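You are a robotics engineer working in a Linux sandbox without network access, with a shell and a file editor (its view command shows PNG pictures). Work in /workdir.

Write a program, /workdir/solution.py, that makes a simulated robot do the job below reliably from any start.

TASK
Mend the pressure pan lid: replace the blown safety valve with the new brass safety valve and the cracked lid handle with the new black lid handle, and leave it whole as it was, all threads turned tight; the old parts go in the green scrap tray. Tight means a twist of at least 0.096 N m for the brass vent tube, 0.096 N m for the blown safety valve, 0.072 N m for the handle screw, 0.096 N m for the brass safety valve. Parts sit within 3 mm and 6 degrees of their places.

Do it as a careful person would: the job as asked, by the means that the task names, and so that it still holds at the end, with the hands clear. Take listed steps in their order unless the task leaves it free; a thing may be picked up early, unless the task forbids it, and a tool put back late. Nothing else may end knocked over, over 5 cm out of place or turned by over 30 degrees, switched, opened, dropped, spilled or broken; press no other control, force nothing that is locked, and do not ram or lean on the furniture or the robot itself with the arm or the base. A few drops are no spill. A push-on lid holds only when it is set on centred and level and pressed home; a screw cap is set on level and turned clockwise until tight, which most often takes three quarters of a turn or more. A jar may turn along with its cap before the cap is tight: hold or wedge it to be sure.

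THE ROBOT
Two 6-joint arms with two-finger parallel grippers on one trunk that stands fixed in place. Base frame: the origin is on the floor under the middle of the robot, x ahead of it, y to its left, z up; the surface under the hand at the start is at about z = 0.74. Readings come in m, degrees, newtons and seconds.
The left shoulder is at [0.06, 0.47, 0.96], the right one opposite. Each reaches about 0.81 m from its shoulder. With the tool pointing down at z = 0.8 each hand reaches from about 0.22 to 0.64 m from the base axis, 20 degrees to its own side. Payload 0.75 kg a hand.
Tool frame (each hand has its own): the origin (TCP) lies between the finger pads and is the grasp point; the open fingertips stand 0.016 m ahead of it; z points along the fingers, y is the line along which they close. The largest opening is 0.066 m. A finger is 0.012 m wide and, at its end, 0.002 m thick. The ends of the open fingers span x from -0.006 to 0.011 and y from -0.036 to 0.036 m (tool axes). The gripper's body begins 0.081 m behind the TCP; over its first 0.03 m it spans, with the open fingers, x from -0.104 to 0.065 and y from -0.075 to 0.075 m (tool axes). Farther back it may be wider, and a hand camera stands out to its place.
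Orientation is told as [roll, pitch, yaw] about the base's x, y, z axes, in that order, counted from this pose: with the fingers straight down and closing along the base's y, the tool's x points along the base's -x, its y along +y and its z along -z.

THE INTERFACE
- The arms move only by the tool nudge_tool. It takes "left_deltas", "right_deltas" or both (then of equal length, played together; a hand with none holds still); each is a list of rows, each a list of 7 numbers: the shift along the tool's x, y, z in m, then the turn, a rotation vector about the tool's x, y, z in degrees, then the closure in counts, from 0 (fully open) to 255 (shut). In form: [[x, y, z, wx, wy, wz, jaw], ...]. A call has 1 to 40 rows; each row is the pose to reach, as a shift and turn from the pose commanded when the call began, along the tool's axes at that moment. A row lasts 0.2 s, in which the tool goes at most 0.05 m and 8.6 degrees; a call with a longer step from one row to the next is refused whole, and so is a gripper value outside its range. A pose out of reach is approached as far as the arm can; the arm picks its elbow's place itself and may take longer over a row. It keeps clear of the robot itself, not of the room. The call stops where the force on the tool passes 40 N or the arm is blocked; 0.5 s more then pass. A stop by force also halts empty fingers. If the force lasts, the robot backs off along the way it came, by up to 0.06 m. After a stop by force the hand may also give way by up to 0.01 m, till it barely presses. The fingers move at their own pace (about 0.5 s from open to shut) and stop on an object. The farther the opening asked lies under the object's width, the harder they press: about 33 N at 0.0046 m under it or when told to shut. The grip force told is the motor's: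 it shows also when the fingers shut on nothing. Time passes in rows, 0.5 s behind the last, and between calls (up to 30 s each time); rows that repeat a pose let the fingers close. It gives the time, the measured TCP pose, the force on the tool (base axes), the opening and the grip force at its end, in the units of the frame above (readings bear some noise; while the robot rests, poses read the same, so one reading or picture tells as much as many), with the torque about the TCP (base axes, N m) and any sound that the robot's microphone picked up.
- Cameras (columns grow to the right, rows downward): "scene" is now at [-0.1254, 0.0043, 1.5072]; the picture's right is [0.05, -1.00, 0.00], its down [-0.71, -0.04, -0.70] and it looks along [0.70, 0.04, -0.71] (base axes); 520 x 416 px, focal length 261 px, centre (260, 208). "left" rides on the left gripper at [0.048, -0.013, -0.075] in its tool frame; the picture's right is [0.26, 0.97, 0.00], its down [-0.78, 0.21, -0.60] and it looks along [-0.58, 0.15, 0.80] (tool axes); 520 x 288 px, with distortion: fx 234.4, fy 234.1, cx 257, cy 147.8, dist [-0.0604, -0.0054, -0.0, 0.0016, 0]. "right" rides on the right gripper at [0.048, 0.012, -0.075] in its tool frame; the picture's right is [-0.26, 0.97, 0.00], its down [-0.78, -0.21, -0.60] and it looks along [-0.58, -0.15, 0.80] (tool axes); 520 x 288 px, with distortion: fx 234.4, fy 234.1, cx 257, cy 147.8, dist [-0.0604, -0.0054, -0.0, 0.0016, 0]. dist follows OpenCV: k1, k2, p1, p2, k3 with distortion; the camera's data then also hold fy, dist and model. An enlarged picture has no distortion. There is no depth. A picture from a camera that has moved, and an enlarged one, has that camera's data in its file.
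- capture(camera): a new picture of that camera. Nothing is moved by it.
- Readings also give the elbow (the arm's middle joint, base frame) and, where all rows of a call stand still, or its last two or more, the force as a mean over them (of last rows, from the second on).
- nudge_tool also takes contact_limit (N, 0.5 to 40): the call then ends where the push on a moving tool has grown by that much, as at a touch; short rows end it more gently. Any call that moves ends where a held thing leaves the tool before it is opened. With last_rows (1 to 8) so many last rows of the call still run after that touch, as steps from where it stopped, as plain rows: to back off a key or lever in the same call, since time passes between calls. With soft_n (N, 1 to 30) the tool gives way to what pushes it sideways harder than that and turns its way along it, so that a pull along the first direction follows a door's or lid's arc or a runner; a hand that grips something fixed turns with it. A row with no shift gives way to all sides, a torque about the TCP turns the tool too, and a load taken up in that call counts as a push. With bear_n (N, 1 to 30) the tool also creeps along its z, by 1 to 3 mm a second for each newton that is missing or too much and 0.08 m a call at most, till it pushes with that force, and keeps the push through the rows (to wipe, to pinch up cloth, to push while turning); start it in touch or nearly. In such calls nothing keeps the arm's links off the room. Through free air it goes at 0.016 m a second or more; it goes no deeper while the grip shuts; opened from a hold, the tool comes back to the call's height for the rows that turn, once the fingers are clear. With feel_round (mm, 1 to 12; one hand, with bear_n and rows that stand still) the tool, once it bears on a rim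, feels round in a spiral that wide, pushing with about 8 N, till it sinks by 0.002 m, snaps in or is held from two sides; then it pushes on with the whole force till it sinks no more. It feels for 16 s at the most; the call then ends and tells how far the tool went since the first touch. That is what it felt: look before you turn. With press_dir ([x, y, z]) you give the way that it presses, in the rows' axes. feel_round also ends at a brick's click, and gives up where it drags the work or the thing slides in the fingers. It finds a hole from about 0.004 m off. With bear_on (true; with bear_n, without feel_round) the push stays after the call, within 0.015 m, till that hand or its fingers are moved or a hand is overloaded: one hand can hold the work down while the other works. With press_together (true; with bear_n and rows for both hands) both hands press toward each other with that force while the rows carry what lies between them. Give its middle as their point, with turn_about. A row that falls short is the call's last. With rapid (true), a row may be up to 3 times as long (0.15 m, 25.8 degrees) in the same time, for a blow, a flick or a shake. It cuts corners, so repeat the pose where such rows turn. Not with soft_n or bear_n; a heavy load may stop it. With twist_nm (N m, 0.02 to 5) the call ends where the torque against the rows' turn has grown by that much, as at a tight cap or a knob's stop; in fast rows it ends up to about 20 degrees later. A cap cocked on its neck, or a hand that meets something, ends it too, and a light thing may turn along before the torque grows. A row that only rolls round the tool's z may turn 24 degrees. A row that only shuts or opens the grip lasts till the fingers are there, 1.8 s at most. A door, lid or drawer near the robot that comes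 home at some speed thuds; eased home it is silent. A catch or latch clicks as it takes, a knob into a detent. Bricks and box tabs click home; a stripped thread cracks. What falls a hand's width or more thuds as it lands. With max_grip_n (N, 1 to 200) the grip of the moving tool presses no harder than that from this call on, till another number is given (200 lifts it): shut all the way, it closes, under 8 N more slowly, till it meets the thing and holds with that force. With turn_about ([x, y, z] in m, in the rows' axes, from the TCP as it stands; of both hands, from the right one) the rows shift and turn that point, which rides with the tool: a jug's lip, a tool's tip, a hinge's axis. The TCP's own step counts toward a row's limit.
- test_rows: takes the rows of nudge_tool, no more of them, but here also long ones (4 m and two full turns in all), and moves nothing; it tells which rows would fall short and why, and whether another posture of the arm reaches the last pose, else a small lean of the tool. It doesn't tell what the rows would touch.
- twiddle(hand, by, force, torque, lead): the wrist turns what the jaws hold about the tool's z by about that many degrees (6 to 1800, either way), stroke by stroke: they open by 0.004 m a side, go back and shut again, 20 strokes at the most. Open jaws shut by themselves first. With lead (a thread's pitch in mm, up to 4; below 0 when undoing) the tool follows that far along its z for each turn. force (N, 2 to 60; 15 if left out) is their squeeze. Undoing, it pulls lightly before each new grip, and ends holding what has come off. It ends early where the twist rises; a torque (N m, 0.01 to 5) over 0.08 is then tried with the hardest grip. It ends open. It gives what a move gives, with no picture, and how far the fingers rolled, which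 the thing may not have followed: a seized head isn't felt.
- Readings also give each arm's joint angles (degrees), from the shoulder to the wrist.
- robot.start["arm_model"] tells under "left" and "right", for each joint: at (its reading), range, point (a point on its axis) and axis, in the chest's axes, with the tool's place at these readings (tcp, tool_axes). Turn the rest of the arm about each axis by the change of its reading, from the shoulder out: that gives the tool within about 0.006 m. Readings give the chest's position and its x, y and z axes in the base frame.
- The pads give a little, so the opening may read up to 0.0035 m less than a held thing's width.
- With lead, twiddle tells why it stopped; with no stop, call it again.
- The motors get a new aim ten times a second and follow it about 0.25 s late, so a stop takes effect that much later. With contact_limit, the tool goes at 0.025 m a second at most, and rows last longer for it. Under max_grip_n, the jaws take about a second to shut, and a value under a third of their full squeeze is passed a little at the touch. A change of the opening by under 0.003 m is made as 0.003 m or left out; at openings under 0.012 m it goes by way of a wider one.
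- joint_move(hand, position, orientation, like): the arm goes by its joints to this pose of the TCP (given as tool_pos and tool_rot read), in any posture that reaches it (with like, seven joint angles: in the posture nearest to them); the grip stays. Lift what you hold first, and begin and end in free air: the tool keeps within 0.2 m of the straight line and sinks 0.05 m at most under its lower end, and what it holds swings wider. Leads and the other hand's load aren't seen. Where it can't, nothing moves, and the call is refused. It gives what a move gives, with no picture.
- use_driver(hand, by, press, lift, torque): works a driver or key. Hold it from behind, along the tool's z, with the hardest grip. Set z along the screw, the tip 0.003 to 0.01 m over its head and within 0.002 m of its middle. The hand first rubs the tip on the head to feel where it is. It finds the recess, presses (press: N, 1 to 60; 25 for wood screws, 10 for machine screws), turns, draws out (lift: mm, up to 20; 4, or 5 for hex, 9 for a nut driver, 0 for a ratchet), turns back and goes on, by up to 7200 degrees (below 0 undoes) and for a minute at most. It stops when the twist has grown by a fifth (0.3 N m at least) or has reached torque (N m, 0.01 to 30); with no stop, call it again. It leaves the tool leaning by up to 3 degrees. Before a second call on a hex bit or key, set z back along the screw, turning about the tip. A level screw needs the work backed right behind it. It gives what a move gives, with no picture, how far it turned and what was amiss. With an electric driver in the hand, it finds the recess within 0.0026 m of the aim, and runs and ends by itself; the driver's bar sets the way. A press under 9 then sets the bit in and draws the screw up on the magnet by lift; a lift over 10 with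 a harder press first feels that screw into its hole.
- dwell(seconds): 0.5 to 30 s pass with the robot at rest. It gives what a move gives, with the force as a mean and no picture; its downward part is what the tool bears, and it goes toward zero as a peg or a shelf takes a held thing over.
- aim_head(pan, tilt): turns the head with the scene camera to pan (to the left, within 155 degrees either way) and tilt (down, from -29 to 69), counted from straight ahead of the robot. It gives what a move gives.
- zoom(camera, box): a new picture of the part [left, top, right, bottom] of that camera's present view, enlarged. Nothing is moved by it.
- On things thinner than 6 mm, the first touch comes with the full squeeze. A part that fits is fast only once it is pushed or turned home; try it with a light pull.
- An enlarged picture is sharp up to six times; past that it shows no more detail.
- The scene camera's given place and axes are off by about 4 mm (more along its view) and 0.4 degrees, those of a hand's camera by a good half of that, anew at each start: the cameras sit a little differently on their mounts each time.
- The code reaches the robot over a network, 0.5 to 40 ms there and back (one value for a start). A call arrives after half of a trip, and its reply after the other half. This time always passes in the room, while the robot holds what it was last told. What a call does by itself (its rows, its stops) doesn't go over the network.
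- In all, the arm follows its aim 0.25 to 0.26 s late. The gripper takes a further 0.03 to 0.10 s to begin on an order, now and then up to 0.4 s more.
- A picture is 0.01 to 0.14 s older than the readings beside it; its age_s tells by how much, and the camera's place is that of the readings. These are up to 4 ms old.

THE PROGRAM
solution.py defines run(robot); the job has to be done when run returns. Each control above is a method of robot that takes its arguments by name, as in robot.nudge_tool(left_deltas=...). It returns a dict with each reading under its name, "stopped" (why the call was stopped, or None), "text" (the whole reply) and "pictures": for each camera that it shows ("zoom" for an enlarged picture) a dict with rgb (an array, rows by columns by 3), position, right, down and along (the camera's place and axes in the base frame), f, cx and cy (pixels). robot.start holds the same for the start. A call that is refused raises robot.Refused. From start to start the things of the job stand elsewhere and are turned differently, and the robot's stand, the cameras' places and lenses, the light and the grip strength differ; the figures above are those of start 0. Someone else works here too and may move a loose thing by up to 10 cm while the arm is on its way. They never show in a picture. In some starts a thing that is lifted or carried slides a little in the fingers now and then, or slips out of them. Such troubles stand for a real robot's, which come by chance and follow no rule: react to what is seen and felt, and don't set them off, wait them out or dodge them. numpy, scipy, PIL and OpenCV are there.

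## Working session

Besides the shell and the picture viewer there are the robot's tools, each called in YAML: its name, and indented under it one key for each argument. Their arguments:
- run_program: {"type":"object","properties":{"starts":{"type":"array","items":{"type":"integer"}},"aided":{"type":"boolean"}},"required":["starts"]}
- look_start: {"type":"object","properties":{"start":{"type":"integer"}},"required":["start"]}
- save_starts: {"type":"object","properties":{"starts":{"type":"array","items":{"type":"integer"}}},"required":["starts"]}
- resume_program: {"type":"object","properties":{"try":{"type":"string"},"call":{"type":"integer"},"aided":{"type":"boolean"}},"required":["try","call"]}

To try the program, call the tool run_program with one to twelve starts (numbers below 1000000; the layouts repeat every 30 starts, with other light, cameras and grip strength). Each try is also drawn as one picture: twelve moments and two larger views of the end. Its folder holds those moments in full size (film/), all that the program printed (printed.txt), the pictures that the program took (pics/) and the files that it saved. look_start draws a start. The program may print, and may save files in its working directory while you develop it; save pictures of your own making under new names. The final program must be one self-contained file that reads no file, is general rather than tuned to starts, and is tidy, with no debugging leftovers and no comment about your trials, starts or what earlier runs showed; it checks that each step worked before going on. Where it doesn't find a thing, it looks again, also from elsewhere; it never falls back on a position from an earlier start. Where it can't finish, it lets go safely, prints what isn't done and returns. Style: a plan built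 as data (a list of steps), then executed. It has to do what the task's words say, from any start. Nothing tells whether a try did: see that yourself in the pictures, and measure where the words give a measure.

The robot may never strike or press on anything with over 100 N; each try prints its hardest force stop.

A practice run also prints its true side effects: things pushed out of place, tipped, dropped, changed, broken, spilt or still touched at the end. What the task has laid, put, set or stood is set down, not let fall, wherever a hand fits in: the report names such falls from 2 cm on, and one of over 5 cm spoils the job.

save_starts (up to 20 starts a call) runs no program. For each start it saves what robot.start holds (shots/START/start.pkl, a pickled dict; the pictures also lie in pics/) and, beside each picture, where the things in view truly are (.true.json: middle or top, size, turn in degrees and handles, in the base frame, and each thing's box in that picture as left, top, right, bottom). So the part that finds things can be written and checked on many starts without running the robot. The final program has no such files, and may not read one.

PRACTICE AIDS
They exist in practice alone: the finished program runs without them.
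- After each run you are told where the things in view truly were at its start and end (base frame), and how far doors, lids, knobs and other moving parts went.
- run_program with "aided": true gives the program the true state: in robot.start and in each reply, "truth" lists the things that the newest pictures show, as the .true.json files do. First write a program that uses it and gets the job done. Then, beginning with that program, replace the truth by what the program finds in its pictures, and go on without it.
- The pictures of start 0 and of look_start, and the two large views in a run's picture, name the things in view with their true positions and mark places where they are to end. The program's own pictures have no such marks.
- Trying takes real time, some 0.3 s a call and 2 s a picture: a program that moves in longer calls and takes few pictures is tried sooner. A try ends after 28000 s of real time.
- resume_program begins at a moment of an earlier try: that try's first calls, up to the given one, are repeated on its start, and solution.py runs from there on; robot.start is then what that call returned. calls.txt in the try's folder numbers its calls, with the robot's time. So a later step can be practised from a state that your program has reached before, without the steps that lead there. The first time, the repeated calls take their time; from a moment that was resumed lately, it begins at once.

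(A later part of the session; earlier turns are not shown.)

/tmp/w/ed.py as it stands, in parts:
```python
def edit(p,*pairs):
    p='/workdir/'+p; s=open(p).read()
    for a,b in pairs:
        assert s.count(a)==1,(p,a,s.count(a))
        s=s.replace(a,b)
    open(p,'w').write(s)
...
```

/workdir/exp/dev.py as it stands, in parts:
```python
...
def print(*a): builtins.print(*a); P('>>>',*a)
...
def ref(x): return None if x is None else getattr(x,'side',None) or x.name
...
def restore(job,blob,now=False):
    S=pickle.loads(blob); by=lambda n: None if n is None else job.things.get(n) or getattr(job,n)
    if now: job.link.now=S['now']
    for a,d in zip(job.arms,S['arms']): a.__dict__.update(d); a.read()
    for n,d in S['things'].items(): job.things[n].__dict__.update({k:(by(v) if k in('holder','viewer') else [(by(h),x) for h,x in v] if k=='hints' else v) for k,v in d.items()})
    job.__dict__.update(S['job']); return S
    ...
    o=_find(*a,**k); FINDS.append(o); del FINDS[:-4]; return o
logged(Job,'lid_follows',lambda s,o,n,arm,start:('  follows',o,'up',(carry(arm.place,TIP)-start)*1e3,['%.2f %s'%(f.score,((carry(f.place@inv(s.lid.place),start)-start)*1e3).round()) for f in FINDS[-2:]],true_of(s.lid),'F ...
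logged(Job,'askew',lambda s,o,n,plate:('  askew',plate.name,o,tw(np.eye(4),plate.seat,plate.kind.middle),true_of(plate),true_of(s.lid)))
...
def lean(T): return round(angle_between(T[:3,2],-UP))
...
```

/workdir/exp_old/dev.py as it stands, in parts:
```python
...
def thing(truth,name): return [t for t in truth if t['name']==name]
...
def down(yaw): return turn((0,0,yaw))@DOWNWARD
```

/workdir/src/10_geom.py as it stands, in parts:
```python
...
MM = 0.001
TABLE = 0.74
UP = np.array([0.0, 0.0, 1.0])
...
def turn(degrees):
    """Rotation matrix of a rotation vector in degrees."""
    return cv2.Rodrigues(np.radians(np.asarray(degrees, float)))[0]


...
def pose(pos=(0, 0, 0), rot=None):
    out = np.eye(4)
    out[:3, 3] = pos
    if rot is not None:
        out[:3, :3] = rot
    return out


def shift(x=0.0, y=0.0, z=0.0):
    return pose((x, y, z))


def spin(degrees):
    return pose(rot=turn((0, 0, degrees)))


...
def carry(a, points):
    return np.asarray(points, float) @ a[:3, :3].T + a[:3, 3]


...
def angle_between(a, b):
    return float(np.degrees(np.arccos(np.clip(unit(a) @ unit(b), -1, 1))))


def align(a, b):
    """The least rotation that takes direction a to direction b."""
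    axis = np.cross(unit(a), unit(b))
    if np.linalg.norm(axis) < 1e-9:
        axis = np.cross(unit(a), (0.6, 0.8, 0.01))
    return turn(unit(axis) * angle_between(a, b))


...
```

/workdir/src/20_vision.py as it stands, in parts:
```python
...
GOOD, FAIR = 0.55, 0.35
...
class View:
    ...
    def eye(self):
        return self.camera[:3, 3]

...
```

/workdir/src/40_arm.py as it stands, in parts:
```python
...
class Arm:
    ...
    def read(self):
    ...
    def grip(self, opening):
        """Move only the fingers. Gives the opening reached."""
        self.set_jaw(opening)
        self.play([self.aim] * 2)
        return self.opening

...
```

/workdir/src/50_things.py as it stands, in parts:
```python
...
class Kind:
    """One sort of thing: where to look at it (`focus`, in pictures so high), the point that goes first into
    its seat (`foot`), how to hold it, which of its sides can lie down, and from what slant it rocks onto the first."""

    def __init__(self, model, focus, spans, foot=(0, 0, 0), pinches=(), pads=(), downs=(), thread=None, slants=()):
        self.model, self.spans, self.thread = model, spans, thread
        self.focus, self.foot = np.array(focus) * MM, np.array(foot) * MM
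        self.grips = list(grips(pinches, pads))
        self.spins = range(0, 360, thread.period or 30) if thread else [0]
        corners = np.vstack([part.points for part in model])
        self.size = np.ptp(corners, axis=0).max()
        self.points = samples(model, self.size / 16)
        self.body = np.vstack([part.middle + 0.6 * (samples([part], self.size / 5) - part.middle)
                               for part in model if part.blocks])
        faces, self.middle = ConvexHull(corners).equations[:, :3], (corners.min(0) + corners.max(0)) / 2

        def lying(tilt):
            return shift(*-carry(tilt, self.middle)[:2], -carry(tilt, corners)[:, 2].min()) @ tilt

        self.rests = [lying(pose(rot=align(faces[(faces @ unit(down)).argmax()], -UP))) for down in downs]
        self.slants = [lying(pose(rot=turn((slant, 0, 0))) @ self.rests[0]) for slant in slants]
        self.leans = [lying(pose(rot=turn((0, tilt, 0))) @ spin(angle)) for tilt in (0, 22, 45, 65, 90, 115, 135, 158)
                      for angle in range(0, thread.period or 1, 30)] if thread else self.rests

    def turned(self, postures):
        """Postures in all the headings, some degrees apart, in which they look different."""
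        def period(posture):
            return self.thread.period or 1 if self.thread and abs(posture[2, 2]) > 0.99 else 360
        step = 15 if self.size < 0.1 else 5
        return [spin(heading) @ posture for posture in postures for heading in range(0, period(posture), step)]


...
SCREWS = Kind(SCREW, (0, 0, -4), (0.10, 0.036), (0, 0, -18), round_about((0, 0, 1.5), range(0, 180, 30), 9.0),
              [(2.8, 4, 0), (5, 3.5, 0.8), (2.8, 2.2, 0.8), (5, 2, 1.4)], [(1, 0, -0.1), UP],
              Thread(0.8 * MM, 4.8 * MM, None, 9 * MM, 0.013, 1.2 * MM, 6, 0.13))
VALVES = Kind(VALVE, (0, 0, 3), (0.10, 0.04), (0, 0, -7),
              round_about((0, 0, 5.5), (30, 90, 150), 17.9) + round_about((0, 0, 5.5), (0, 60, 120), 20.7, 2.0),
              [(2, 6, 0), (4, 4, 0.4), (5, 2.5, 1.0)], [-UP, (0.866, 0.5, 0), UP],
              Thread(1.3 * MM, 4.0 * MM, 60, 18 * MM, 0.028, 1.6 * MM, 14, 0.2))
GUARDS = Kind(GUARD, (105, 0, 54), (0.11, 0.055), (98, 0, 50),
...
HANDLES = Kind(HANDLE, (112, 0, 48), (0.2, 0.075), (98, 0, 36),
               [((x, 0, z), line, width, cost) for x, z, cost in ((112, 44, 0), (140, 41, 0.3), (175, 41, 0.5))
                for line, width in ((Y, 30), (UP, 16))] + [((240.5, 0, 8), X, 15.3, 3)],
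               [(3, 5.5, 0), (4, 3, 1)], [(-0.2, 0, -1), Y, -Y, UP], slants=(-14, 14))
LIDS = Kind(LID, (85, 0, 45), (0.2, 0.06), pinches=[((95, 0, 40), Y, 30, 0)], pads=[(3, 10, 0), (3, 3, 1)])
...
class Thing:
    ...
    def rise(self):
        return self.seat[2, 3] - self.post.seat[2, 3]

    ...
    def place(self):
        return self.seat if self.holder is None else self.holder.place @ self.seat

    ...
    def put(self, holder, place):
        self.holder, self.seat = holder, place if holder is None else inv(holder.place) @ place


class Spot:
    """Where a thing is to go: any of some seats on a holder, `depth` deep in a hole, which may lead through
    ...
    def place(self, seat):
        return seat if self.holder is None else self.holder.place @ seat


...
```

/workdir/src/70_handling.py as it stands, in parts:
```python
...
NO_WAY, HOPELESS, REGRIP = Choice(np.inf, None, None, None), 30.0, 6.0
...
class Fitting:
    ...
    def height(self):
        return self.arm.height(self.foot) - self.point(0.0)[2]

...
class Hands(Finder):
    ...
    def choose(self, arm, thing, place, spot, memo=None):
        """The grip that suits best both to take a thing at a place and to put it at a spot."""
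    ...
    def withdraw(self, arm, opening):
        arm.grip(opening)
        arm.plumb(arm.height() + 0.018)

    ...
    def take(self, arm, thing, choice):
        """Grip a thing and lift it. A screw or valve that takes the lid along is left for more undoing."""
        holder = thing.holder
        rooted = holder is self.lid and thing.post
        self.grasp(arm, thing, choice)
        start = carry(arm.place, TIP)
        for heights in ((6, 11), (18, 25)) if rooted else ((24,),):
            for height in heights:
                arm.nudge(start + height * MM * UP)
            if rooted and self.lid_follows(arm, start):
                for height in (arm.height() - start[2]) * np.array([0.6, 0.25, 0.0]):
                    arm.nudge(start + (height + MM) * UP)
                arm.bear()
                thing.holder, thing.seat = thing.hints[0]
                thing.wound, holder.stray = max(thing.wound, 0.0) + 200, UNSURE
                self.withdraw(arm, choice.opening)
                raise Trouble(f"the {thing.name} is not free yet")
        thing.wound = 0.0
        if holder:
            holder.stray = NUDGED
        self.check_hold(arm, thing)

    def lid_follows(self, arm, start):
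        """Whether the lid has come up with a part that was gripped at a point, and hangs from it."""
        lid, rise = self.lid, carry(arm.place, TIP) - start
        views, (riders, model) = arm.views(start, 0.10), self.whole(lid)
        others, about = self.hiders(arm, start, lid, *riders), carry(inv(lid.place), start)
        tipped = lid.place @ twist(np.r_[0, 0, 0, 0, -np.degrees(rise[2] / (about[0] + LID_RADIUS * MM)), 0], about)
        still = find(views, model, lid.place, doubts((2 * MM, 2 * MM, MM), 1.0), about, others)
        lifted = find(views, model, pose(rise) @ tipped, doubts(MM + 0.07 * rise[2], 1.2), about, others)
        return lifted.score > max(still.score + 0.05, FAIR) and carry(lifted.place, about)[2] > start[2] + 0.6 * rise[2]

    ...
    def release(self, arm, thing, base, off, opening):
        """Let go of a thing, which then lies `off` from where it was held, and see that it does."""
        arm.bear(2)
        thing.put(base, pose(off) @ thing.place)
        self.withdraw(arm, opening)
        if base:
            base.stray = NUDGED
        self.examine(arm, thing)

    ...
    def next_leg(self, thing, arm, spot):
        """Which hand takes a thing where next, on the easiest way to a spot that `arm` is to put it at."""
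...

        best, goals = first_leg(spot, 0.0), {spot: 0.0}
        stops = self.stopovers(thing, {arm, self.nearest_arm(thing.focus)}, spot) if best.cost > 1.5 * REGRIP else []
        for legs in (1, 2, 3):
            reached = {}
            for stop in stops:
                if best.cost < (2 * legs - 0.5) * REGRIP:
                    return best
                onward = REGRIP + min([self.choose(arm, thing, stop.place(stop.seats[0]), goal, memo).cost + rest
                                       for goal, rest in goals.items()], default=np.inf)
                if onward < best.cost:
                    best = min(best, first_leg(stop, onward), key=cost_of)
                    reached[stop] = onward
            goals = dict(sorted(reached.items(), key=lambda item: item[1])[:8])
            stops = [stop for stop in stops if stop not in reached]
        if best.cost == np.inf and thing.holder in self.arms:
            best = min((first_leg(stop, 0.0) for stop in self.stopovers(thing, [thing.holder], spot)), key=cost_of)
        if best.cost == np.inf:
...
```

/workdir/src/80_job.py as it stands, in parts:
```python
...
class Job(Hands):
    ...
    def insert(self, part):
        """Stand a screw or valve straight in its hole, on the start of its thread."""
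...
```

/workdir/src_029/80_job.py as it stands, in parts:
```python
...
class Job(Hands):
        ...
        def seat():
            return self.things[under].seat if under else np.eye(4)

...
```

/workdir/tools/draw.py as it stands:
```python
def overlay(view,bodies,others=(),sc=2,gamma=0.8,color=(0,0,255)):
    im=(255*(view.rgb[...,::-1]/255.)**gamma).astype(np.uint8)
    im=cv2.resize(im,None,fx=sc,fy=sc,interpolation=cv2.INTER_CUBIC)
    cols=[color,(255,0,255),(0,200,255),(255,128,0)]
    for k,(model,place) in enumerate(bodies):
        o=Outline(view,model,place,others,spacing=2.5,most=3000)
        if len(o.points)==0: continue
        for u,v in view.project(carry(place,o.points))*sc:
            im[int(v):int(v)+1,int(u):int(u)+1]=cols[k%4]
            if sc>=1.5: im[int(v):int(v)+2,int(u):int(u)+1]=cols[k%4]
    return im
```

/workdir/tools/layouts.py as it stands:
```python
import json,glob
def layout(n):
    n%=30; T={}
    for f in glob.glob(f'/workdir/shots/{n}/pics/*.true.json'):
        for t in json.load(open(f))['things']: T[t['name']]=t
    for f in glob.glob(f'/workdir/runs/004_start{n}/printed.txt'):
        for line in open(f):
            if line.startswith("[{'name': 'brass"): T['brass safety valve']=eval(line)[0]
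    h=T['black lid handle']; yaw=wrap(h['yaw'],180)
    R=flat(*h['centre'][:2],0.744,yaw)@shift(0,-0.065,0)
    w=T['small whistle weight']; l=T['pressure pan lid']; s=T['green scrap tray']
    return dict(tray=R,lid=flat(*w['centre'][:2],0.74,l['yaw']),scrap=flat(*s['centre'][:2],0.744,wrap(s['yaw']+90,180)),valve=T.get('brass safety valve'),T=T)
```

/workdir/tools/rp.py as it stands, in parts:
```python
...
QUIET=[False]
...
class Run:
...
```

```bash
cd /workdir && cat src/40_arm.py
```

```text
# ---------------------------------------------------------------- the arms

JOINTS = [0, 1, 3, 4, 5, 6]
LEAD_UP = np.array([0.10, 0.52, 0.32, 0.10, 0.12, 0.10])
LEAD_DOWN = np.array([0.10, 0.98, 0.30, 0.10, 0.12, 0.10])
MOST_LEAD = np.array([1.0, 2.5, 1.5, 0.6, 0.6, 0.6])
LEAD_AT_REST = (LEAD_UP - LEAD_DOWN) / 2
SOFTNESS = np.array([0.1, 0.22, 0.18, 0.0, 0.0, 0.0])
OFFSET_DOUBT = np.array([1.0, 1.0, 1.0, 2.0, 2.0, 2.0])
STICK = np.array([0.08, 0.12, 0.12, 0.10, 0.10, 0.10])
JOINT_CHOICES = [[j for j in range(6) if k >> j & 1] for k in range(1, 64)]
SHUT = 255.0
WRIST = np.array([0.0, 0.0, -0.2])


def jaw_for(opening):
    return float(np.interp(opening / MM, [0.0, 11.8, 14.0, 26.9, 45.1, 66.1], [SHUT, 210, 200, 150, 80, 0]))


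class Trouble(Exception):
    """A step did not work."""


class Link:
    """Calls the robot and keeps its newest readings."""

    def __init__(self, robot):
        self.robot, self.now, self.arms = robot, robot.start, []

    def call(self, control, **arguments):
        reply = getattr(self.robot, control)(**arguments)
        if "left_tool_pos" in reply:
            self.now = reply
            for arm in self.arms:
                arm.read()
        return reply

    def picture(self, camera):
        return self.call("capture", camera=camera)["pictures"][camera]

    def enlarged(self, camera, lens, point, span):
        """A picture that is about `span` high at a point. `lens` is the camera's whole view."""
        times = min(lens.height / (span * lens.scale(point)), 6.0)
        if times < 1.1:
            return self.picture(camera)
        half = np.array([lens.width, lens.height]) / times / 2
        middle = np.clip(lens.project(point), half, (lens.width, lens.height) - half)
        corners = [float(x) for x in (*(middle - half), *(middle + half))]
        return self.call("zoom", camera=camera, box=corners)["pictures"]["zoom"]


class Chain:
    """The kinematics of one arm, angles in degrees."""

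    def __init__(self, model, chest):
        self.zero = np.array(model["at"])[JOINTS]
        self.limits = np.array(model["range"])[JOINTS]
        self.points = carry(chest, np.array(model["point"])[JOINTS])
        self.axes = unit(np.array(model["axis"])[JOINTS]) @ chest[:3, :3].T
        u, _, v = np.linalg.svd(np.array(model["tool_axes"]).T)
        self.end = chest @ pose(model["tcp"], u @ v)

    def walk(self, joints):
        """The tool's pose, and a point on each joint's axis with its direction."""
        motion, points, axes = np.eye(4), [], []
        for point, axis, angle in zip(self.points, self.axes, joints - self.zero):
            points.append(carry(motion, point)), axes.append(motion[:3, :3] @ axis)
            rot = turn(axis * angle)
            motion = motion @ pose(point - rot @ point, rot)
        return motion @ self.end, np.array(points), np.array(axes)

    def forward(self, joints):
        return self.walk(joints)[0]

    def slopes(self, joints, point):
        """How a point that rides with the tool shifts (m) and turns (degrees) for a degree of each joint."""
        _, points, axes = self.walk(joints)
        return np.vstack([np.radians(np.cross(axes, point - points)).T, axes.T])

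    def solve(self, goal, joints):
        """The joint angles nearest to the given ones that reach a pose, or None."""
        joints, weights = np.array(joints, float), np.array([300.0] * 3 + [1.0] * 3)
        for _ in range(25):
            here = self.forward(joints)
            miss = twist_of(goal @ inv(here), here[:3, 3]) * weights
            if np.abs(miss).max() < 2e-3:
                return joints
            slopes = self.slopes(joints, here[:3, 3]) * weights[:, None]
            step = np.linalg.solve(slopes.T @ slopes + 1e-4 * np.eye(6), slopes.T @ miss)
            joints += step * min(1.0, 20 / max(np.abs(step).max(), 1e-9))
        return None


def between(a, b, share):
    return pose(a[:3, 3] + share * (b[:3, 3] - a[:3, 3]),
                turn(share * turn_of(b[:3, :3] @ a[:3, :3].T)) @ a[:3, :3])


def gap(a, b):
    """How far two poses lie apart, in m and in degrees."""
    return np.linalg.norm(a[:3, 3] - b[:3, 3]), np.linalg.norm(turn_of(a[:3, :3].T @ b[:3, :3]))


class Arm:
    """One arm with its hand and camera.

    The joints truly stand a few degrees off their readings; `offsets` is learnt from every look at a
    thing that lies level. They also stick, so `aim`, their command, is kept ahead of them."""

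    def __init__(self, link, side):
        self.link, self.side = link, side
        start = link.robot.start
        chest = pose(start["chest position"], np.array(start["chest axes"], float).T)
        self.chain = Chain(start["arm_model"][side], chest)
        self.offsets, self.doubt = np.zeros(6), np.diag(OFFSET_DOUBT ** 2)
        self.learnt_at = None
        self.jaw, self.touching, self.calibrated, self.shunned = 0.0, False, False, []
        self.read()
        self.lens = View(start["pictures"][side])
        self.mount = inv(self.told) @ self.lens.camera
        self.aim = self.joints + self.felt_lead()
        link.arms.append(self)

    def reading(self, name):
        return np.array(self.link.now[f"{self.side}_{name}"], float)

    def read(self):
        rot = Rotation.from_euler("xyz", self.reading("tool_rot"), degrees=True).as_matrix() @ DOWNWARD
        self.told = pose(self.reading("tool_pos"), rot)
        angles = self.reading("joint angles")[JOINTS]
        solved = self.chain.solve(self.told, angles)
        self.joints = angles if solved is None else solved
        self.opening = float(self.reading("opening"))
        self.force = self.reading("mean force" if f"{self.side}_mean force" in self.link.now else "wrist_force")

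    def felt_lead(self):
        """How far the commands lead the joints, by the force reading. Friction shows in it only by half."""
        wrist = self.chain.walk(self.joints)[1][4]
        torques = -np.degrees(self.force @ self.chain.slopes(self.joints, wrist)[:3])
        return SOFTNESS * torques * (1 if self.touching else 2)

    @property
    def place(self):
        return self.chain.forward(self.joints + self.offsets)

    def distance(self, points):
        """How far points lie from the shoulder, seen from above."""
        return np.linalg.norm((points - self.chain.points[0])[..., :2], axis=-1)

    def joints_for(self, goal, near):
        joints = self.chain.solve(goal, near + self.offsets)
        return None if joints is None else joints - self.offsets

    def posture(self, goal):
        """The joint angles that reach a pose with the elbow up and the wrist bent down, or None."""
        links, joints = self.chain, self.chain.zero.copy()
        if self.distance(carry(goal, WRIST)) > 0.59:
            return None
        bearings = [np.degrees(np.arctan2(*(a[:3, 3] - links.points[0])[1::-1])) for a in (links.end, goal)]
        joints[0] += (bearings[1] - bearings[0]) * np.sign(links.axes[0][2])
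        here, _, axes = links.walk(joints)
        rest = goal[:3, :3] @ (align(here[:3, 2], goal[:3, 2]) @ here[:3, :3]).T
        joints[5] += turn_of(rest) @ goal[:3, 2] * np.sign(axes[5] @ here[:3, 2])
        joints = self.joints_for(goal, joints)
        if joints is None:
            return None
        joints[5] = wrap(joints[5])
        inside = (joints > links.limits[:, 0] + 4) & (joints < links.limits[:, 1] - 4)
        natural = joints[0] < 70 and joints[2] > 25 and joints[4] > 8 and abs(joints[3]) < 110
        return joints if inside.all() and natural else None

    def meets_body(self, joints):
        """Asks the robot whether its own body would keep the hand from a pose, or leave it little room."""
        way = [shift(0.02, 0, 0.05) @ self.chain.forward(self.aim + share * (joints - self.aim))
               for share in (0.33, 0.67, 1)]
        rows = self.rows(way + [shift(-7 * MM) @ self.chain.forward(joints)], [self.jaw] * 4)
        return "4 (" in self.link.call("test_rows", **rows)["text"]

    def strain(self, goal):
        """How awkward a pose is for the arm: 0 where it is easy, infinite out of reach or at the robot's own
        body. Poses like those in which something went wrong count as awkward."""
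        joints, body = self.posture(goal), carry(goal, (0, 0, -0.07))
        if joints is None or body[0] < 0.28 and body[2] < 0.9 and (body[0] < 0.22 or self.meets_body(joints)):
            return np.inf
        mishaps = sum(distance < 0.03 and angle < 14 for distance, angle in (gap(goal, tool) for tool in self.shunned))
        over = np.array([3 * (joints[0] - 64), 72 - joints[2], joints[2] - 140, 35 - joints[4], joints[4] - 110,
                         abs(joints[3]) - 55, abs(joints[5]) - 145])
        return float(((np.maximum(over, 0) / 12) ** 2).sum() + (joints[5] / 250) ** 2 + 2.5 * mishaps)

    # ------------------------------------------------------------ moving

    def set_jaw(self, opening):
        if opening is not None:
            self.jaw = jaw_for(opening)

    def rows(self, poses, jaws):
        """The argument of a call that leads the tool through poses, as the robot reads them."""
        steps = inv(self.chain.forward(self.aim)) @ np.array(poses)
        return {f"{self.side}_deltas": [[float(x) for x in (*step[:3, 3], *turn_of(step[:3, :3]), jaw)]
                                        for step, jaw in zip(steps, jaws)]}

    def play(self, aims, jaws=None, **options):
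        """One call through the given joint commands. Gives why it was stopped, or None."""
        rows = self.rows([self.chain.forward(aim) for aim in aims], jaws or [self.jaw] * len(aims))
        stopped = self.link.call("nudge_tool", **rows, **options)["stopped"]
        lead = self.felt_lead()
        if not stopped:
            asked = aims[-1] - self.joints
            in_air = np.where(SOFTNESS > 0, (asked + lead) / 2, np.clip(asked, -LEAD_UP, LEAD_UP))
            lead = asked if self.touching else in_air
        self.aim = self.joints + np.clip(lead, -MOST_LEAD, MOST_LEAD)
        return stopped

    def run(self, aims, jaws=None):
        stopped = self.play(aims, jaws)
        if stopped:
            raise Trouble(f"the {self.side} arm stopped: {stopped}")

    def route(self, goals, pace, turn_pace):
        """Joint commands along straight lines through the goals, each joint led by what it sticks."""
        aims, here, joints, lead = [], self.place, self.joints, self.aim - self.joints
        for goal in goals:
            length, angle = gap(here, goal)
            rows = int(max(1, np.ceil(length / pace), np.ceil(angle / turn_pace)))
            for row in range(1, rows + 1):
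                reached = self.joints_for(between(here, goal, row / rows), joints)
                if reached is None:
                    raise Trouble(f"a place is out of the {self.side} arm's reach")
                way = reached - joints
                lead = lead + np.minimum(np.abs(way) * rows / 0.1, 1) * (np.where(way > 0, LEAD_UP, -LEAD_DOWN) - lead)
                aims.append(reached + lead)
                joints = reached
            here = goal
        return aims

    def move(self, *goals, opening=None, pace=0.025, turn_pace=6.0):
        self.set_jaw(opening)
        self.touching = False
        aims = self.route(goals, pace, turn_pace)
        for part in np.array_split(np.array(aims), int(np.ceil(len(aims) / 24))):
            self.run(list(part))

    def push(self, newtons):
        """What the joint commands must lead by to press straight down."""
        return -newtons * SOFTNESS * np.degrees(self.chain.slopes(self.joints, self.told[:3, 3])[2])

    def bear(self, newtons=0.0):
        """Take the strain off the joints, so that they don't creep on, and leave a push straight down."""
        self.touching = newtons > 0
        self.play([self.joints + LEAD_AT_REST + self.push(newtons)] * 3)

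    def step(self, chosen, by, rows=1):
        """Turn only the chosen joints."""
        aim, way = self.joints + LEAD_AT_REST, np.zeros(6)
        aim[chosen] = self.joints[chosen] + np.where(by > 0, LEAD_UP[chosen], -LEAD_DOWN[chosen])
        way[chosen] = by
        rows = max(rows, int(np.ceil(np.abs(by).sum() / 3)))
        if rows > 30:
            raise Trouble(f"the {self.side} hand is far from where it should be")
        self.run([aim + way * min(row / rows, 1) for row in range(rows + 2)])

    def slopes(self, point):
        return self.chain.slopes(self.joints + self.offsets, carry(self.place, point))

    def miss(self, goal, point):
        """The shift and turn, in the base frame, that would take a point of the tool to its goal."""
        return twist_of(goal @ inv(self.place), carry(self.place, point))

    def settle(self, goal, point=TIP, within=1.2 * MM):
        """Small steps, each by the joints that suit it best, till the tool is near its goal."""
        self.touching = False
        weights = np.array([1 / within] * 3 + [1.5] * 3)
        for _ in range(4):
            want, slopes = self.miss(goal, point) * weights, self.slopes(point) * weights[:, None]
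            if np.abs(want).max() < 1:
                break
            options = []
            for chosen in JOINT_CHOICES:
                part = slopes[:, chosen]
                step = np.linalg.lstsq(part, want, rcond=None)[0]
                options.append((((part @ step - want) ** 2).sum() + ((part * STICK[chosen]) ** 2).sum(), chosen, step))
            _, chosen, step = min(options, key=lambda option: option[0])
            self.step(chosen, 0.9 * step)
        if np.linalg.norm(self.miss(goal, point)[:3]) > 0.01:
            raise Trouble(f"the {self.side} hand does not get to its place")

    def line_up(self, goal, point=TIP, sinking=False, within=0.35 * MM):
        """Turn the wrist, which hardly sticks, till a point of the tool is right over its goal, or till
        `sink` would take it there."""
        self.touching = False
        weights = np.array([1 / within, 1 / within, 2.5])
        for _ in range(7):
            miss, slopes = self.miss(goal, point), self.slopes(point)
            way = slopes[:, 1] / slopes[2, 1] if sinking else np.eye(6)[2]
            miss = (miss - way * miss[2])[[0, 1, 5]] * weights
            slopes = (slopes - np.outer(way, slopes[2]))[[0, 1, 5], 3:] * weights[:, None]
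            if np.abs(miss).max() < 1:
                break
            by = np.linalg.solve(slopes.T @ slopes + 0.3 * np.eye(3), slopes.T @ miss)
            useful = np.abs(by) * np.linalg.norm(slopes, axis=0) > 0.4
            if useful.any():
                self.step(np.arange(3, 6)[useful], by[useful])

    def height(self, point=TIP):
        return carry(self.place, point)[2]

    def nudge(self, goal, point=TIP):
        """Take a point a short way to a goal above or below it, by the shoulder and the wrist alone."""
        way = goal - carry(self.place, point)
        self.touching = False
        by = np.linalg.lstsq(self.slopes(point)[:3, [1, 3, 4]], way, rcond=0.05)[0]
        self.step([1, 3, 4], by, rows=1 + int(abs(way[2]) / (3 * MM)))

    def plumb(self, level, point=TIP):
        """Take a point straight up or down to a height."""
        self.nudge(np.r_[carry(self.place, point)[:2], level], point)

    def sink(self, level, point=TIP, spare=0.0, again=True):
        """Lower a point to a height by the shoulder alone, pressing lightly on what stops it. Gives how
        far above that height it stays."""
        for extra in (0.0, spare) if again else (0.0,):
            way = level - self.height(point)
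            if way < -0.3 * MM:
                self.touching = True
                self.step([1], np.array([(way - extra) / self.slopes(point)[2, 1]]), rows=1 + int(-way / (2.5 * MM)))
        return self.height(point) - level

    def grip(self, opening):
        """Move only the fingers. Gives the opening reached."""
        self.set_jaw(opening)
        self.play([self.aim] * 2)
        return self.opening

    def rolled(self, degrees):
        """The present command with the hand rolled clockwise, as seen from above."""
        _, _, axes = self.chain.walk(self.joints)
        return self.aim + np.r_[np.zeros(5), degrees * np.sign(axes[5] @ self.told[:3, 2])]

    def roll_rows(self, start, end, jaw, pace=23.5):
        steps = max(1, int(np.ceil(abs(end - start) / pace)))
        return [(self.rolled(start + (end - start) * (k + 1) / steps), jaw) for k in range(steps)]

    def strokes(self, starts, end):
        """For each start: roll there with open fingers, grip and roll to `end`, in degrees from the present roll.
        Ends holding. Gives why it was stopped, or None."""
        rows, angle = [], 0.0
        for start in starts:
            for leg in ((angle, angle, self.jaw), (angle, start, self.jaw),
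                        (start, start, SHUT), (start, end, SHUT), (end, end, SHUT)):
                rows += self.roll_rows(*leg)
            angle = end
        return self.play(*zip(*rows))

    def roll(self, degrees, pace=23.5, **options):
        """Roll clockwise and stay. Gives why the roll was stopped, or None."""
        aims = [aim for aim, _ in self.roll_rows(0.0, degrees, self.jaw, pace)]
        return self.play(aims + aims[-1:], **options)

    # ------------------------------------------------------------ seeing

    def views(self, point, *spans):
        """Pictures that are about so high at a point."""
        self.lens.camera = self.place @ self.mount
        return [View(self.link.enlarged(self.side, self.lens, point, span), self.lens.camera) for span in spans]

    def in_view(self):
        """The hand, as something that hides other things."""
        return hand(self.opening), self.place, 0.5 * MM

    def sight(self, views, model, place, about, strays, others, riders):
        """Fit a thing that lies level, and improve the joint offsets by it. Each of `strays` is a guess at
        how far (m, degrees) it may lie from `place`; the later ones serve where the first fits poorly."""
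        doubt = np.zeros((10, 10))
        doubt[:6, :6] = self.doubt
        if self.learnt_at is not None:
            travel = np.abs(self.joints - self.learnt_at)
            doubt[:6, :6] += np.diag(0.02 ** 2 + (0.004 * travel) ** 2 + (0.002 * travel[:5].sum()) ** 2)
        slopes = np.zeros((6, 10))
        slopes[:, :6] = -self.chain.slopes(self.joints + self.offsets, carry(place, about))
        slopes[:3, 6:9], slopes[5, 9] = np.eye(3), 1.0
        slopes = np.kron(np.eye(2), place[:3, :3].T) @ slopes
        priors = [doubt + np.diag([0.0] * 6 + [far, far, 0.4 * MM, turned]) ** 2 for far, turned in strays]
        spreads = [slopes @ prior @ slopes.T + doubts(0.2 * MM, 0.1) for prior in priors]
        seen, which = find_any(views, model, place, spreads, about, others, riders)
        if seen.score < FAIR:
            return seen
        gain = priors[which] @ slopes.T @ np.linalg.inv(spreads[which])
        change = gain @ twist_of(inv(place) @ seen.place, about)
        self.doubt = (priors[which] - gain @ (spreads[which] - seen.doubt) @ gain.T)[:6, :6]
        before = self.place
        self.offsets, self.learnt_at = self.offsets + change[:6], self.joints
        for view in views:
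            view.camera = self.place @ self.mount
        found = self.place @ inv(before) @ seen.place
        level = spin(yaw_of(found))
        return seen._replace(place=pose(carry(found, about) - carry(level, about)) @ level)

    def calibrate(self):
        """Find how the camera sits on its mount, from how it sees the fingers."""
        about, groups = np.array([0.003, 0, 0.016]), []
        for opening in (0.014, 0.05):
            self.grip(opening)
            tips = [about] if opening < 0.02 else [about + (0, side * self.opening / 2, 0) for side in (-1, 1)]
            views = [self.views(carry(self.place, tip - (0, 0, 0.006)), 0.034)[0] for tip in tips]
            for view in views:
                view.camera, view.model = self.mount, fingers(self.opening)
            groups += views
        tries = [fit(groups, None, place, doubts(3 * MM, 0.25), self.mount[:3, 3], expected=np.eye(4), start=3 * MM)
                 for _, place in seek(groups[0], groups[0].model, [np.eye(4)], 7 * MM, about, grain=0.3 * MM)]
        best = fit(groups, None, max(tries, key=score_of).place, doubts(15 * MM, 0.25), self.mount[:3, 3],
                   expected=np.eye(4), start=0.6 * MM)
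        if best.score < FAIR:
            raise Trouble(f"the {self.side} camera does not show the fingers clearly")
        self.mount, self.calibrated = inv(best.place) @ self.mount, True
```

```bash
cd /workdir && cat /tmp/w/n1.py; cat tools/rp.py; grep -H 'TAKE.*new valve\|PUT.*new valve' runs/03[3-9]*/log.txt | awk '{l=0; for(i=1;i<=NF;i++) if($i=="lean") l=$(i+1); if(l>25) print}' | cut -c1-190 | head -30; cat tools/mock.py | head -120
```

```text
import sys; sys.path.insert(0,'/workdir/tools')
from rp import *
R=Run(sys.argv[1]); key=sys.argv[2]; job=R.job; restore(job,R.D['states'][key],True)
t=job.things[sys.argv[3]]; arm=job.left
print('place',t.place[:3,3]*1e3,'up',t.place[:3,2].round(2),'low',(carry(t.place,t.kind.points)[:,2].min()-TABLE)*1e3,'holder',ref(t.holder))
spot=Spot(job.lid,[shift(0,0,t.kind.thread.length)@t.post.seat@spin(h) for h in range(0,360,30)],3*MM) if t.post else Spot(job.lid,[np.eye(4)])
stops=job.stopovers(t,{arm},spot); memo={}
for s in stops:
    c=job.choose(arm,t,t.place,s,memo); p=s.place(s.seats[0]); o=job.choose(arm,t,p,spot,memo)
    print(ref(s.holder),(p[:3,3]*1e3).round(),'up',p[:3,2].round(2),'first %.1f'%c.cost,'onward %.1f'%o.cost)
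"""Offline replay. from rp import *; R=Run('024_start5'); R.show(n)"""
import glob,sys,pickle,time,os
os.makedirs('/tmp/rp',exist_ok=True); _cwd=os.getcwd(); os.chdir('/tmp/rp')
for f in sorted(glob.glob('/workdir/src/*.py'))+['/workdir/exp/dev.py','/workdir/tools/draw.py']: exec(compile(open(f).read(),f,'exec'))
os.chdir(_cwd)
print=builtins.print
QUIET=[False]
def P(*a):
    if not QUIET[0]: builtins.print(*a)
class FakeRobot:
    class Refused(Exception): pass
    def __init__(s,start): s.start=start
    def test_rows(s,**k): return {"text":"ok"}
class Run:
    def __init__(s,name):
        s.D=pickle.load(open(f'/workdir/runs/{name}/calls.pkl','rb')); s.pics=pickle.load(open(f'/workdir/runs/{name}/pics.pkl','rb'))
        s.job=Job(FakeRobot(with_pictures(s.D['begin']))); s.looks=s.D['looks']
    def call(s,n): return s.D['calls'][n-1-s.D['base']]
    def picture(s,n):
        p=s.pics[n]; return dict(p,rgb=cv2.imdecode(np.frombuffer(p['rgb'],np.uint8),1))
    def look(s,n,f=None,k=0): return [l for l in s.looks if l['n']==n and f in(None,l['f'])][k]
    def at(s,l,after=False):
        restore(s.job,l['after' if after and 'after' in l else 'state'],True); arm=getattr(s.job,l['arm'])
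        return arm,[View(s.picture(i),arm.place@arm.mount) for i,_ in l['views']]
    def drawn(s,n,sc=1.5,raw=False,which=None):
        l=[l for l in s.looks if l['n']==n][-1]; arm,views=s.at(l,True); out=[]
        for v in (views if which is None else [views[which]]):
            bodies=[(t.kind.model,t.place) for t in s.job.known()]
            out.append(cv2.resize(v.rgb[...,::-1],None,fx=sc,fy=sc,interpolation=cv2.INTER_CUBIC) if raw else overlay(v,bodies+[(fingers(arm.opening),arm.place)],[arm.in_view()],sc))
        return out
def save(name,ims,cols=2):
    h=max(i.shape[0] for i in ims); w=max(i.shape[1] for i in ims); rows=-(-len(ims)//cols); out=np.zeros((rows*h,cols*w,3),np.uint8)
    for k,i in enumerate(ims): out[k//cols*h:k//cols*h+i.shape[0],k%cols*w:k%cols*w+i.shape[1]]=i
    cv2.imwrite(f'/workdir/view/{name}.png',out)
runs/035_start77/log.txt:#1076  TAKE left new valve cost 21.4 lean 46 open 35 tip [ 2.4  1.4 -0.2] q [  12.   57.   70.   47.   68. -120.]
runs/035_start77/log.txt:#1098  PUT left new valve lid [46.   0.  40.4] 120 cost 13.9 lean 44 open 35 q [ 66.  55.  65. -43.  84. -53.]
runs/038_start64/log.txt:#643  PUT left new valve None [490. 525. 747.] -60 cost 3.6 lean 38 open 35 q [-24.  46.  89.  35.  69.  45.]
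runs/038_start68/log.txt:#864  TAKE left new valve cost 11.8 lean 36 open 35 tip [4.9 2.8 6.2] q [-59.  32. 119.  40.  56.  31.]
runs/038_start68/log.txt:#882  PUT left new valve None [445. 675. 747.] -120 cost 6.8 lean 51 open 35 q [ -43.   59.   66.   33.   96. -144.]
runs/038_start69/log.txt:#687  TAKE left new valve cost 12.6 lean 36 open 27 tip [4.9 2.8 6.2] q [-23.  53.  73.  14.  89.  18.]
runs/038_start69/log.txt:#714  PUT left new valve None [535. 630. 747.] -90 cost 6.3 lean 51 open 35 q [ -37.   53.   80.   57.   69. -128.]
runs/038_start71/log.txt:#721  TAKE left new valve cost 7.9 lean 26 open 35 tip [-1.9  1.1  0.3] q [-14.  51.  71. -11.  78. 150.]
runs/038_start78/log.txt:#664  TAKE left new valve cost 11.4 lean 36 open 35 tip [4.9 2.8 6.2] q [-29.  36. 110.  37.  59.  35.]
runs/038_start78/log.txt:#686  PUT left new valve None [475. 570. 747.] -120 cost 7.0 lean 52 open 35 q [ -32.   53.   80.   42.   84. -142.]
runs/039_start107/log.txt:#829  TAKE left new valve cost 11.4 lean 36 open 35 tip [4.9 2.8 6.2] q [-25.  52.  74.  23.  80.  39.]
runs/039_start107/log.txt:#845  PUT left new valve None [490. 585. 747.] -120 cost 6.7 lean 51 open 35 q [ -31.   56.   73.   37.   87. -139.]
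runs/039_start74/log.txt:#879  PUT left new valve lid [46.   0.  40.4] -120 cost 23.1 lean 55 open 35 q [ 56.  55.  71. -46.  89. 129.]
runs/039_start74/log.txt:#1124  TAKE left new valve cost 13.9 lean 36 open 35 tip [4.9 2.8 6.2] q [ 66.  57.  64. -21.  89. -34.]
runs/039_start74/log.txt:#1150  PUT left new valve None [295. 315. 747.] 30 cost 8.7 lean 52 open 35 q [ 63.  37. 123. -47.  66. 161.]
runs/039_start93/log.txt:#831  TAKE left new valve cost 19.7 lean 42 open 35 tip [ 2.4  1.4 -0.2] q [  13.   53.   75.   48.   64. -120.]
runs/039_start93/log.txt:#854  PUT left new valve lid [46.   0.  40.4] 90 cost 14.0 lean 45 open 35 q [ 64.  49.  78. -40.  81. -48.]
runs/039_start94/log.txt:#717  PUT left new valve None [490. 525. 747.] -60 cost 3.3 lean 36 open 35 q [-23.  45.  89.  34.  67.  45.]
"""Kinematic mock: runs the plan with perception stubbed out. usage: mock.py layouts..."""
import glob,pickle,time,sys
for f in sorted(glob.glob('/workdir/src/*.py')): exec(compile(open(f).read(),f,'exec'))
exec(open('/workdir/tools/layouts.py').read())
np.set_printoptions(precision=2,suppress=True,linewidth=200)
class Robot:
    class Refused(Exception): pass
    def __init__(s,n):
        s.start=pickle.load(open(f'/workdir/shots/{n}/start.pkl','rb')); s.now={k:v for k,v in s.start.items() if k!='pictures'}; s.t=0; s.calls=0; s.pics=0
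    tests=0
    def test_rows(s,**k):
        side='left' if 'left_deltas' in k else 'right'; a=getattr(JOB,side); r=np.array(k[side+'_deltas'])[-1]; s.tests+=1
        T=a.chain.forward(a.aim)@pose(r[:3],turn(r[3:6]))
        x=carry(T,MM*np.array([(-55,71,-220),(-55,-71,-220),(78,0,-131),(18,84,-10),(18,-84,-10)]))[:,0].min()
        return {'text':'row 4 (x' if x<0.16 else 'ok'}
    def nudge_tool(s,**k):
        side='left' if 'left_deltas' in k else 'right'; a=getattr(JOB,side); rows=np.array(k[side+'_deltas'])
        assert 1<=len(rows)<=40,len(rows)
        prev=np.eye(4); base=a.chain.forward(a.aim); q=a.aim
        for r in rows:
            T=pose(r[:3],turn(r[3:6])); d,ang=gap(prev,T); w=turn_of(prev[:3,:3].T@T[:3,:3]); prev=T
            if d>0.05 or (ang>8.6 and not(ang<=24 and np.linalg.norm(w[:2])<0.05 and d<1e-4)): raise RuntimeError(('step too long',d,ang,w))
            c=a.chain.solve(base@T,q); q=c
            j=a.joints if 'j' not in dir() else j
            j=np.clip(j,c-LEAD_UP,c+LEAD_DOWN)
        T=a.chain.forward(j); s.t+=0.2*len(rows)+0.5; s.calls+=1
        s.now[side+'_tool_pos']=T[:3,3]; s.now[side+'_tool_rot']=Rotation.from_matrix(T[:3,:3]@DOWNWARD).as_euler('xyz',degrees=True)
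        s.now[side+'_joint angles']=np.insert(j,2,0)
        lead=(c-j)[:3]; wr=a.chain.walk(j)[1][4]
        s.now[side+'_wrist_force']=np.linalg.lstsq(-np.degrees(a.chain.slopes(j,wr)[:3,:3]).T,lead/SOFTNESS[:3]/(1 if a.touching else 2),rcond=None)[0]
        jaw=rows[-1][6]; s.now[side+'_opening']=np.interp(-jaw,[-255,-210,-200,-150,-80,0],[0,11.8,14,26.9,45.1,66.1])*MM
        if jaw==255: s.now[side+'_opening']=WIDTH[side]
        s.now['stopped']='twist' if 'twist_nm' in k else None
        return dict(s.now)
WIDTH={}
def views(s,point,*spans): JOB.link.robot.pics+=len(spans); return [None]*len(spans)
Arm.views=views; Arm.calibrate=lambda s:None
def sight(s,arm,views,base,point,without=None): arm.learnt_at=arm.joints; base.viewer=arm; return True
def refit(s,arm,views,thing,slacks): thing.viewer=arm; thing.seen=True; return True
Bench.sight=sight; Bench.refit=refit
Job.lid_follows=lambda *a:False
SIGN=[1]
def face_of(*a): return None
def sameness(a,b): return 0.9 if SIGN[0]>0 else 0.2
_mw=Job.wrench
def wr(s,part,sign,needed): SIGN[0]=sign; return _mw(s,part,sign,needed)
Job.wrench=wr
def locate(s,b):
    s.park(s.left); s.park(s.right)
    l=LAY[{'lid':'lid','repair tray':'tray','scrap tray':'scrap'}[b.name]].copy(); l[2,3]=0.74; b.seat=l
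def map_table(s):
    x=s.tray.place[0,3]; s.edges=np.array([[-1,0,x-0.23],[0,1,-s.tray.place[1,3]-0.22],[1,0,-x-0.2]])
def search(s,t):
    v=LAY['valve'] or dict(centre=(0.45,0.57,0.749),yaw=0,tilt=0)
    R=turn((0,0,v['yaw']))@turn((v['tilt'],0,0)); t.seat=pose(np.array(v['centre'])-R@(0,0,0.0025)+(0,0,0.0005),R); t.lost=False
Job.locate=locate; Job.map_table=map_table; Job.search=search
_seize=Hands.seize
def lean(T): return round(angle_between(T[:3,2],-UP))
def seize(s,arm,thing,c):
    WIDTH[arm.side]=c.grip.width-0.0013; T=thing.place@c.grip.tool
    if V: print('   take',arm.side,thing.name,'cost %.1f'%c.cost,'lean',lean(T),'open',round(c.opening*1e3),'tip',carry(c.grip.tool,TIP)*1e3,'q',arm.posture(T).round())
    _seize(s,arm,thing,c)
Hands.seize=seize
_put=Hands.put
def put(s,arm,thing,spot,c):
    T=spot.place(c.seat)@inv(thing.seat)
    if V: print('   put',arm.side,thing.name,spot.holder and spot.holder.name,c.seat[:3,3]*1e3,round(yaw_of(c.seat)),'cost %.1f'%c.cost,'lean',lean(T),'open',round(c.opening*1e3),'q',arm.posture(T).round())
    else: print(' ',thing.name.split()[0]+thing.name.split()[-1][0],'%.0f/%d'%(c.cost,lean(T)),end='')
    _put(s,arm,thing,spot,c)
Hands.put=put
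_eng=Job.engage
def eng(s,part,sign): WIDTH['left']=0.017 if part.kind is VALVES else 0.0077; return _eng(s,part,sign)
Job.engage=eng
V='-v' in sys.argv
for n in [int(a) for a in sys.argv[1:] if a[0]!='-']:
    LAY=layout(n); r=Robot(n); JOB=Job(r); t0=time.time(); print(n,end=' ')
    for st in PLAN:
        t=time.time(); L=JOB.lid.seat
        left=execute(JOB,[st])
        if st.skill is Job.pull_in: print('drag',((JOB.lid.seat-L)[:2,3]*1e3).round(),round(yaw_of(JOB.lid.seat)-yaw_of(L)),end=' ')
        if V: print(st.text,'sim',round(r.t),'calls',r.calls,'pics',r.pics,'cpu %.1f'%(time.time()-t))
        if left: print('FAILED',st.text); break
    print(' tests',r.tests,' sim',round(r.t),'cpu',round(time.time()-t0))
```

```bash
cd /workdir && cat > /tmp/w/e40.py <<'EOF'
exec(open('/tmp/w/ed.py').read())
edit('src/70_handling.py',
('''            if rooted and self.lid_follows(arm, start):''','''            if rooted and self.lid_follows(arm, start, heights[-1] * MM):'''),
('''    def lid_follows(self, arm, start):
        """Whether the lid has come up with a part that was gripped at a point, and hangs from it."""''',
'''    def lid_follows(self, arm, start, height):
        """Whether the lid has come up with a part that was gripped at a point and was to rise by a height.
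        Its weight keeps the hand far below that."""'''),
('''        return lifted.score > max(still.score + 0.05, FAIR) and carry''','''        if rise[2] < height - 11 * MM:
            return lifted.score > still.score - 0.15
        return lifted.score > max(still.score + 0.05, FAIR) and carry'''),
('''        thing.put(base, pose(off) @ thing.place)
        self.withdraw(arm, opening)''','''        thing.put(base, pose(off) @ thing.place if base else thing.kind.settled(thing.place))
        self.withdraw(arm, opening)'''),
('''                onward = REGRIP + min([self.choose(arm, thing, stop.place(stop.seats[0]), goal, memo).cost + rest
                                       for goal, rest in goals.items()], default=np.inf)''',
'''                place = stop.place(stop.seats[0]) if stop.holder else thing.kind.settled(stop.seats[0])
                onward = REGRIP + min([self.choose(arm, thing, place, goal, memo).cost + rest
                                       for goal, rest in goals.items()], default=np.inf)'''))
edit('src/50_things.py',
('''which of its sides can lie down, and from what slant it rocks onto the first."""''',
 '''which of its sides can lie down, and at what `slants` to the first of these
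    it may be let go as well."""'''),
('''turn((slant, 0, 0))''','''turn(slant)'''),
('''slants=(-14, 14))''','''slants=(-14 * X, 14 * X))'''),
('''0.013, 1.2 * MM, 6, 0.13))''','''0.013, 1.2 * MM, 6, 0.13), [45 * Y])'''),
('''0.028, 1.6 * MM, 14, 0.2))''','''0.028, 1.6 * MM, 14, 0.2), [110 * X])'''),
('''    def turned(self, postures):''','''    def settled(self, place):
        """How a part that is let go on the table comes to lie: it rocks onto the nearest side that can lie down."""
        ups = np.array([(rest @ spin(angle))[2, :3] for rest in self.rests for angle in self.spins]) @ place[:3, :3].T
        pivot = carry(place, self.points[(self.points @ place[2, :3]).argmin()])
        rocked = pose(pivot, align(ups[ups[:, 2].argmax()], UP)) @ pose(-pivot) @ place
        return shift(0, 0, TABLE - carry(rocked, self.points)[:, 2].min()) @ rocked

    def turned(self, postures):'''))
edit('exp/dev.py',("lambda s,o,n,arm,start:('  follows'","lambda s,o,n,arm,start,h:('  follows'"))
EOF
python3 /tmp/w/e40.py && sed -i 's/slants=(-14 \* X, 14 \* X))/slants=[-14 * X, 14 * X])/' src/50_things.py && cat > /tmp/w/n2.py <<'EOF'
import sys; sys.path.insert(0,'/workdir/tools')
from rp import *
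for k in (SCREWS,VALVES,HANDLES):
    print([round(angle_between(r[:3,2],UP)) for r in k.rests],[round(angle_between(r[:3,2],UP)) for r in k.slants])
    for s in k.slants+k.rests:
        p=shift(0.4,0.1,TABLE)@s; q=k.settled(p); print('  ',round(angle_between(q[:3,2],UP)),(carry(q,k.middle)-carry(p,k.middle))*1e3)
EOF
python3 /tmp/w/n2.py; python3 /tmp/w/n1.py 039_start79 t774 'new valve' | awk '!/first inf/' | head -40
```

```text
[83, 180] [128]
   83 [-5.   0.  -6.1]
   83 [ 0.   0.  -0.1]
   180 [0. 0. 0.]
[0, 90, 180] [110]
   90 [ 0.   3.6 -2.3]
   0 [0. 0. 0.]
   90 [0. 0. 0.]
   180 [0. 0. 0.]
[13, 90, 90, 180] [19, 19]
   13 [ 0.  -2.4 -3.4]
   13 [ 0.   2.2 -3.4]
   13 [ 0.  0. -0.]
   90 [0. 0. 0.]
   90 [0. 0. 0.]
   180 [0. 0. 0.]
place [499.7 578.2 752.1] up [-0. -0. -1.] low 0.02150932983002729 holder None
None [537. 572. 752.] up [-0.7 -0.7 -0.3] first 11.0 onward inf
None [533. 570. 752.] up [ 0.9 -0.  -0.3] first 12.0 onward inf
None [537. 570. 752.] up [-0.9  0.  -0.3] first 12.8 onward inf
None [535. 572. 752.] up [ 0.  -0.9 -0.3] first 8.2 onward inf
None [533. 572. 752.] up [ 0.7 -0.7 -0.3] first 8.2 onward inf
None [533. 212. 752.] up [ 0.7 -0.7 -0.3] first 10.0 onward inf
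None [533. 208. 752.] up [ 0.7  0.7 -0.3] first 8.8 onward inf
None [533. 210. 752.] up [ 0.9 -0.  -0.3] first 9.5 onward inf
None [535. 212. 752.] up [ 0.  -0.9 -0.3] first 8.2 onward inf
None [402. 572. 752.] up [-0.7 -0.7 -0.3] first 8.1 onward inf
None [537. 212. 752.] up [-0.7 -0.7 -0.3] first 12.7 onward inf
None [398. 570. 752.] up [ 0.9 -0.  -0.3] first 29.4 onward inf
None [402. 570. 752.] up [-0.9  0.  -0.3] first 8.1 onward inf
None [552. 568. 752.] up [-0.7  0.7 -0.3] first 10.1 onward inf
None [400. 572. 752.] up [ 0.  -0.9 -0.3] first 8.2 onward inf
None [398. 572. 752.] up [ 0.7 -0.7 -0.3] first 8.9 onward inf
None [535. 570. 752.] up [ 0.  0. -1.] first 0.5 onward inf
None [535. 570. 752.] up [ 0.  0. -1.] first 0.5 onward inf
None [535. 210. 752.] up [ 0.  0. -1.] first 0.6 onward inf
None [535. 210. 752.] up [ 0.  0. -1.] first 0.7 onward inf
None [400. 570. 752.] up [ 0.  0. -1.] first 0.5 onward inf
None [400. 570. 752.] up [ 0.  0. -1.] first 0.5 onward inf
```

```bash
cd /workdir && cat > /tmp/w/n3.py <<'EOF'
import sys; sys.path.insert(0,'/workdir/tools')
from rp import *
R=Run(sys.argv[1]); key=sys.argv[2]; job=R.job; restore(job,R.D['states'][key],True)
t=job.things[sys.argv[3]]; arm=job.left; QUIET[0]=True
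spot=Spot(job.lid,[shift(0,0,t.kind.thread.length)@t.post.seat@spin(h) for h in range(0,360,30)],3*MM) if t.post else Spot(job.lid,[np.eye(4)])
for k in range(5):
    t0=time.time(); leg=job.next_leg(t,arm,spot); c=leg.choice
    T=t.place@c.grip.tool; U=leg.spot.place(c.seat)@c.grip.tool
    print('leg',leg.arm.side,ref(leg.spot.holder),'total %.1f this %.1f'%(leg.cost,c.cost),'leans',lean(T),lean(U),'width',c.grip.width,'at',(leg.spot.place(c.seat)[:3,3]*1e3).round(),'tilt',round(angle_between(leg.spot.place(c.seat)[:3,2],UP)),'cpu %.1f'%(time.time()-t0))
    if leg.spot is spot: break
    p=leg.spot.place(c.seat); t.put(leg.spot.holder,p if leg.spot.holder else t.kind.settled(p))
EOF
python3 /tmp/w/n3.py 039_start79 t774 'new valve'; python3 /tmp/w/n3.py 039_start97 t769 'new valve'; python3 /tmp/w/n1.py 039_start65 t1166 guard | head -5;  python3 /tmp/w/n1.py 039_start65 t1166 guard | awk '!/first inf/' | wc -l
```

```text
leg left None total 38.5 this 10.1 leans 45 25 width 0.0207 at [552. 568. 752.] tilt 110 cpu 22.3
leg left None total 18.5 this 12.4 leans 38 52 width 0.0207 at [550. 570. 747.] tilt 0 cpu 8.6
leg left lid total 0.0 this 0.0 leans 0 0 width 0.0179 at [373. 111. 781.] tilt 0 cpu 0.1
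leg left None total 41.5 this 8.6 leans 45 25 width 0.0207 at [492. 523. 752.] tilt 110 cpu 34.6
leg left None total 19.4 this 13.1 leans 38 52 width 0.0207 at [490. 525. 747.] tilt 0 cpu 8.7
leg left lid total 0.3 this 0.3 leans 0 0 width 0.0179 at [358.  68. 781.] tilt 0 cpu 0.0
place [499.8 561.  693.1] up [0. 0. 1.] low 3.7357257839004676 holder repair tray
None [620. 510. 690.] up [0. 0. 1.] first inf onward 0.3
None [420. 510. 690.] up [0. 0. 1.] first inf onward 0.1
None [520. 425. 690.] up [0. 0. 1.] first inf onward 0.2
None [520. 625. 690.] up [0. 0. 1.] first inf onward 0.2
1
```

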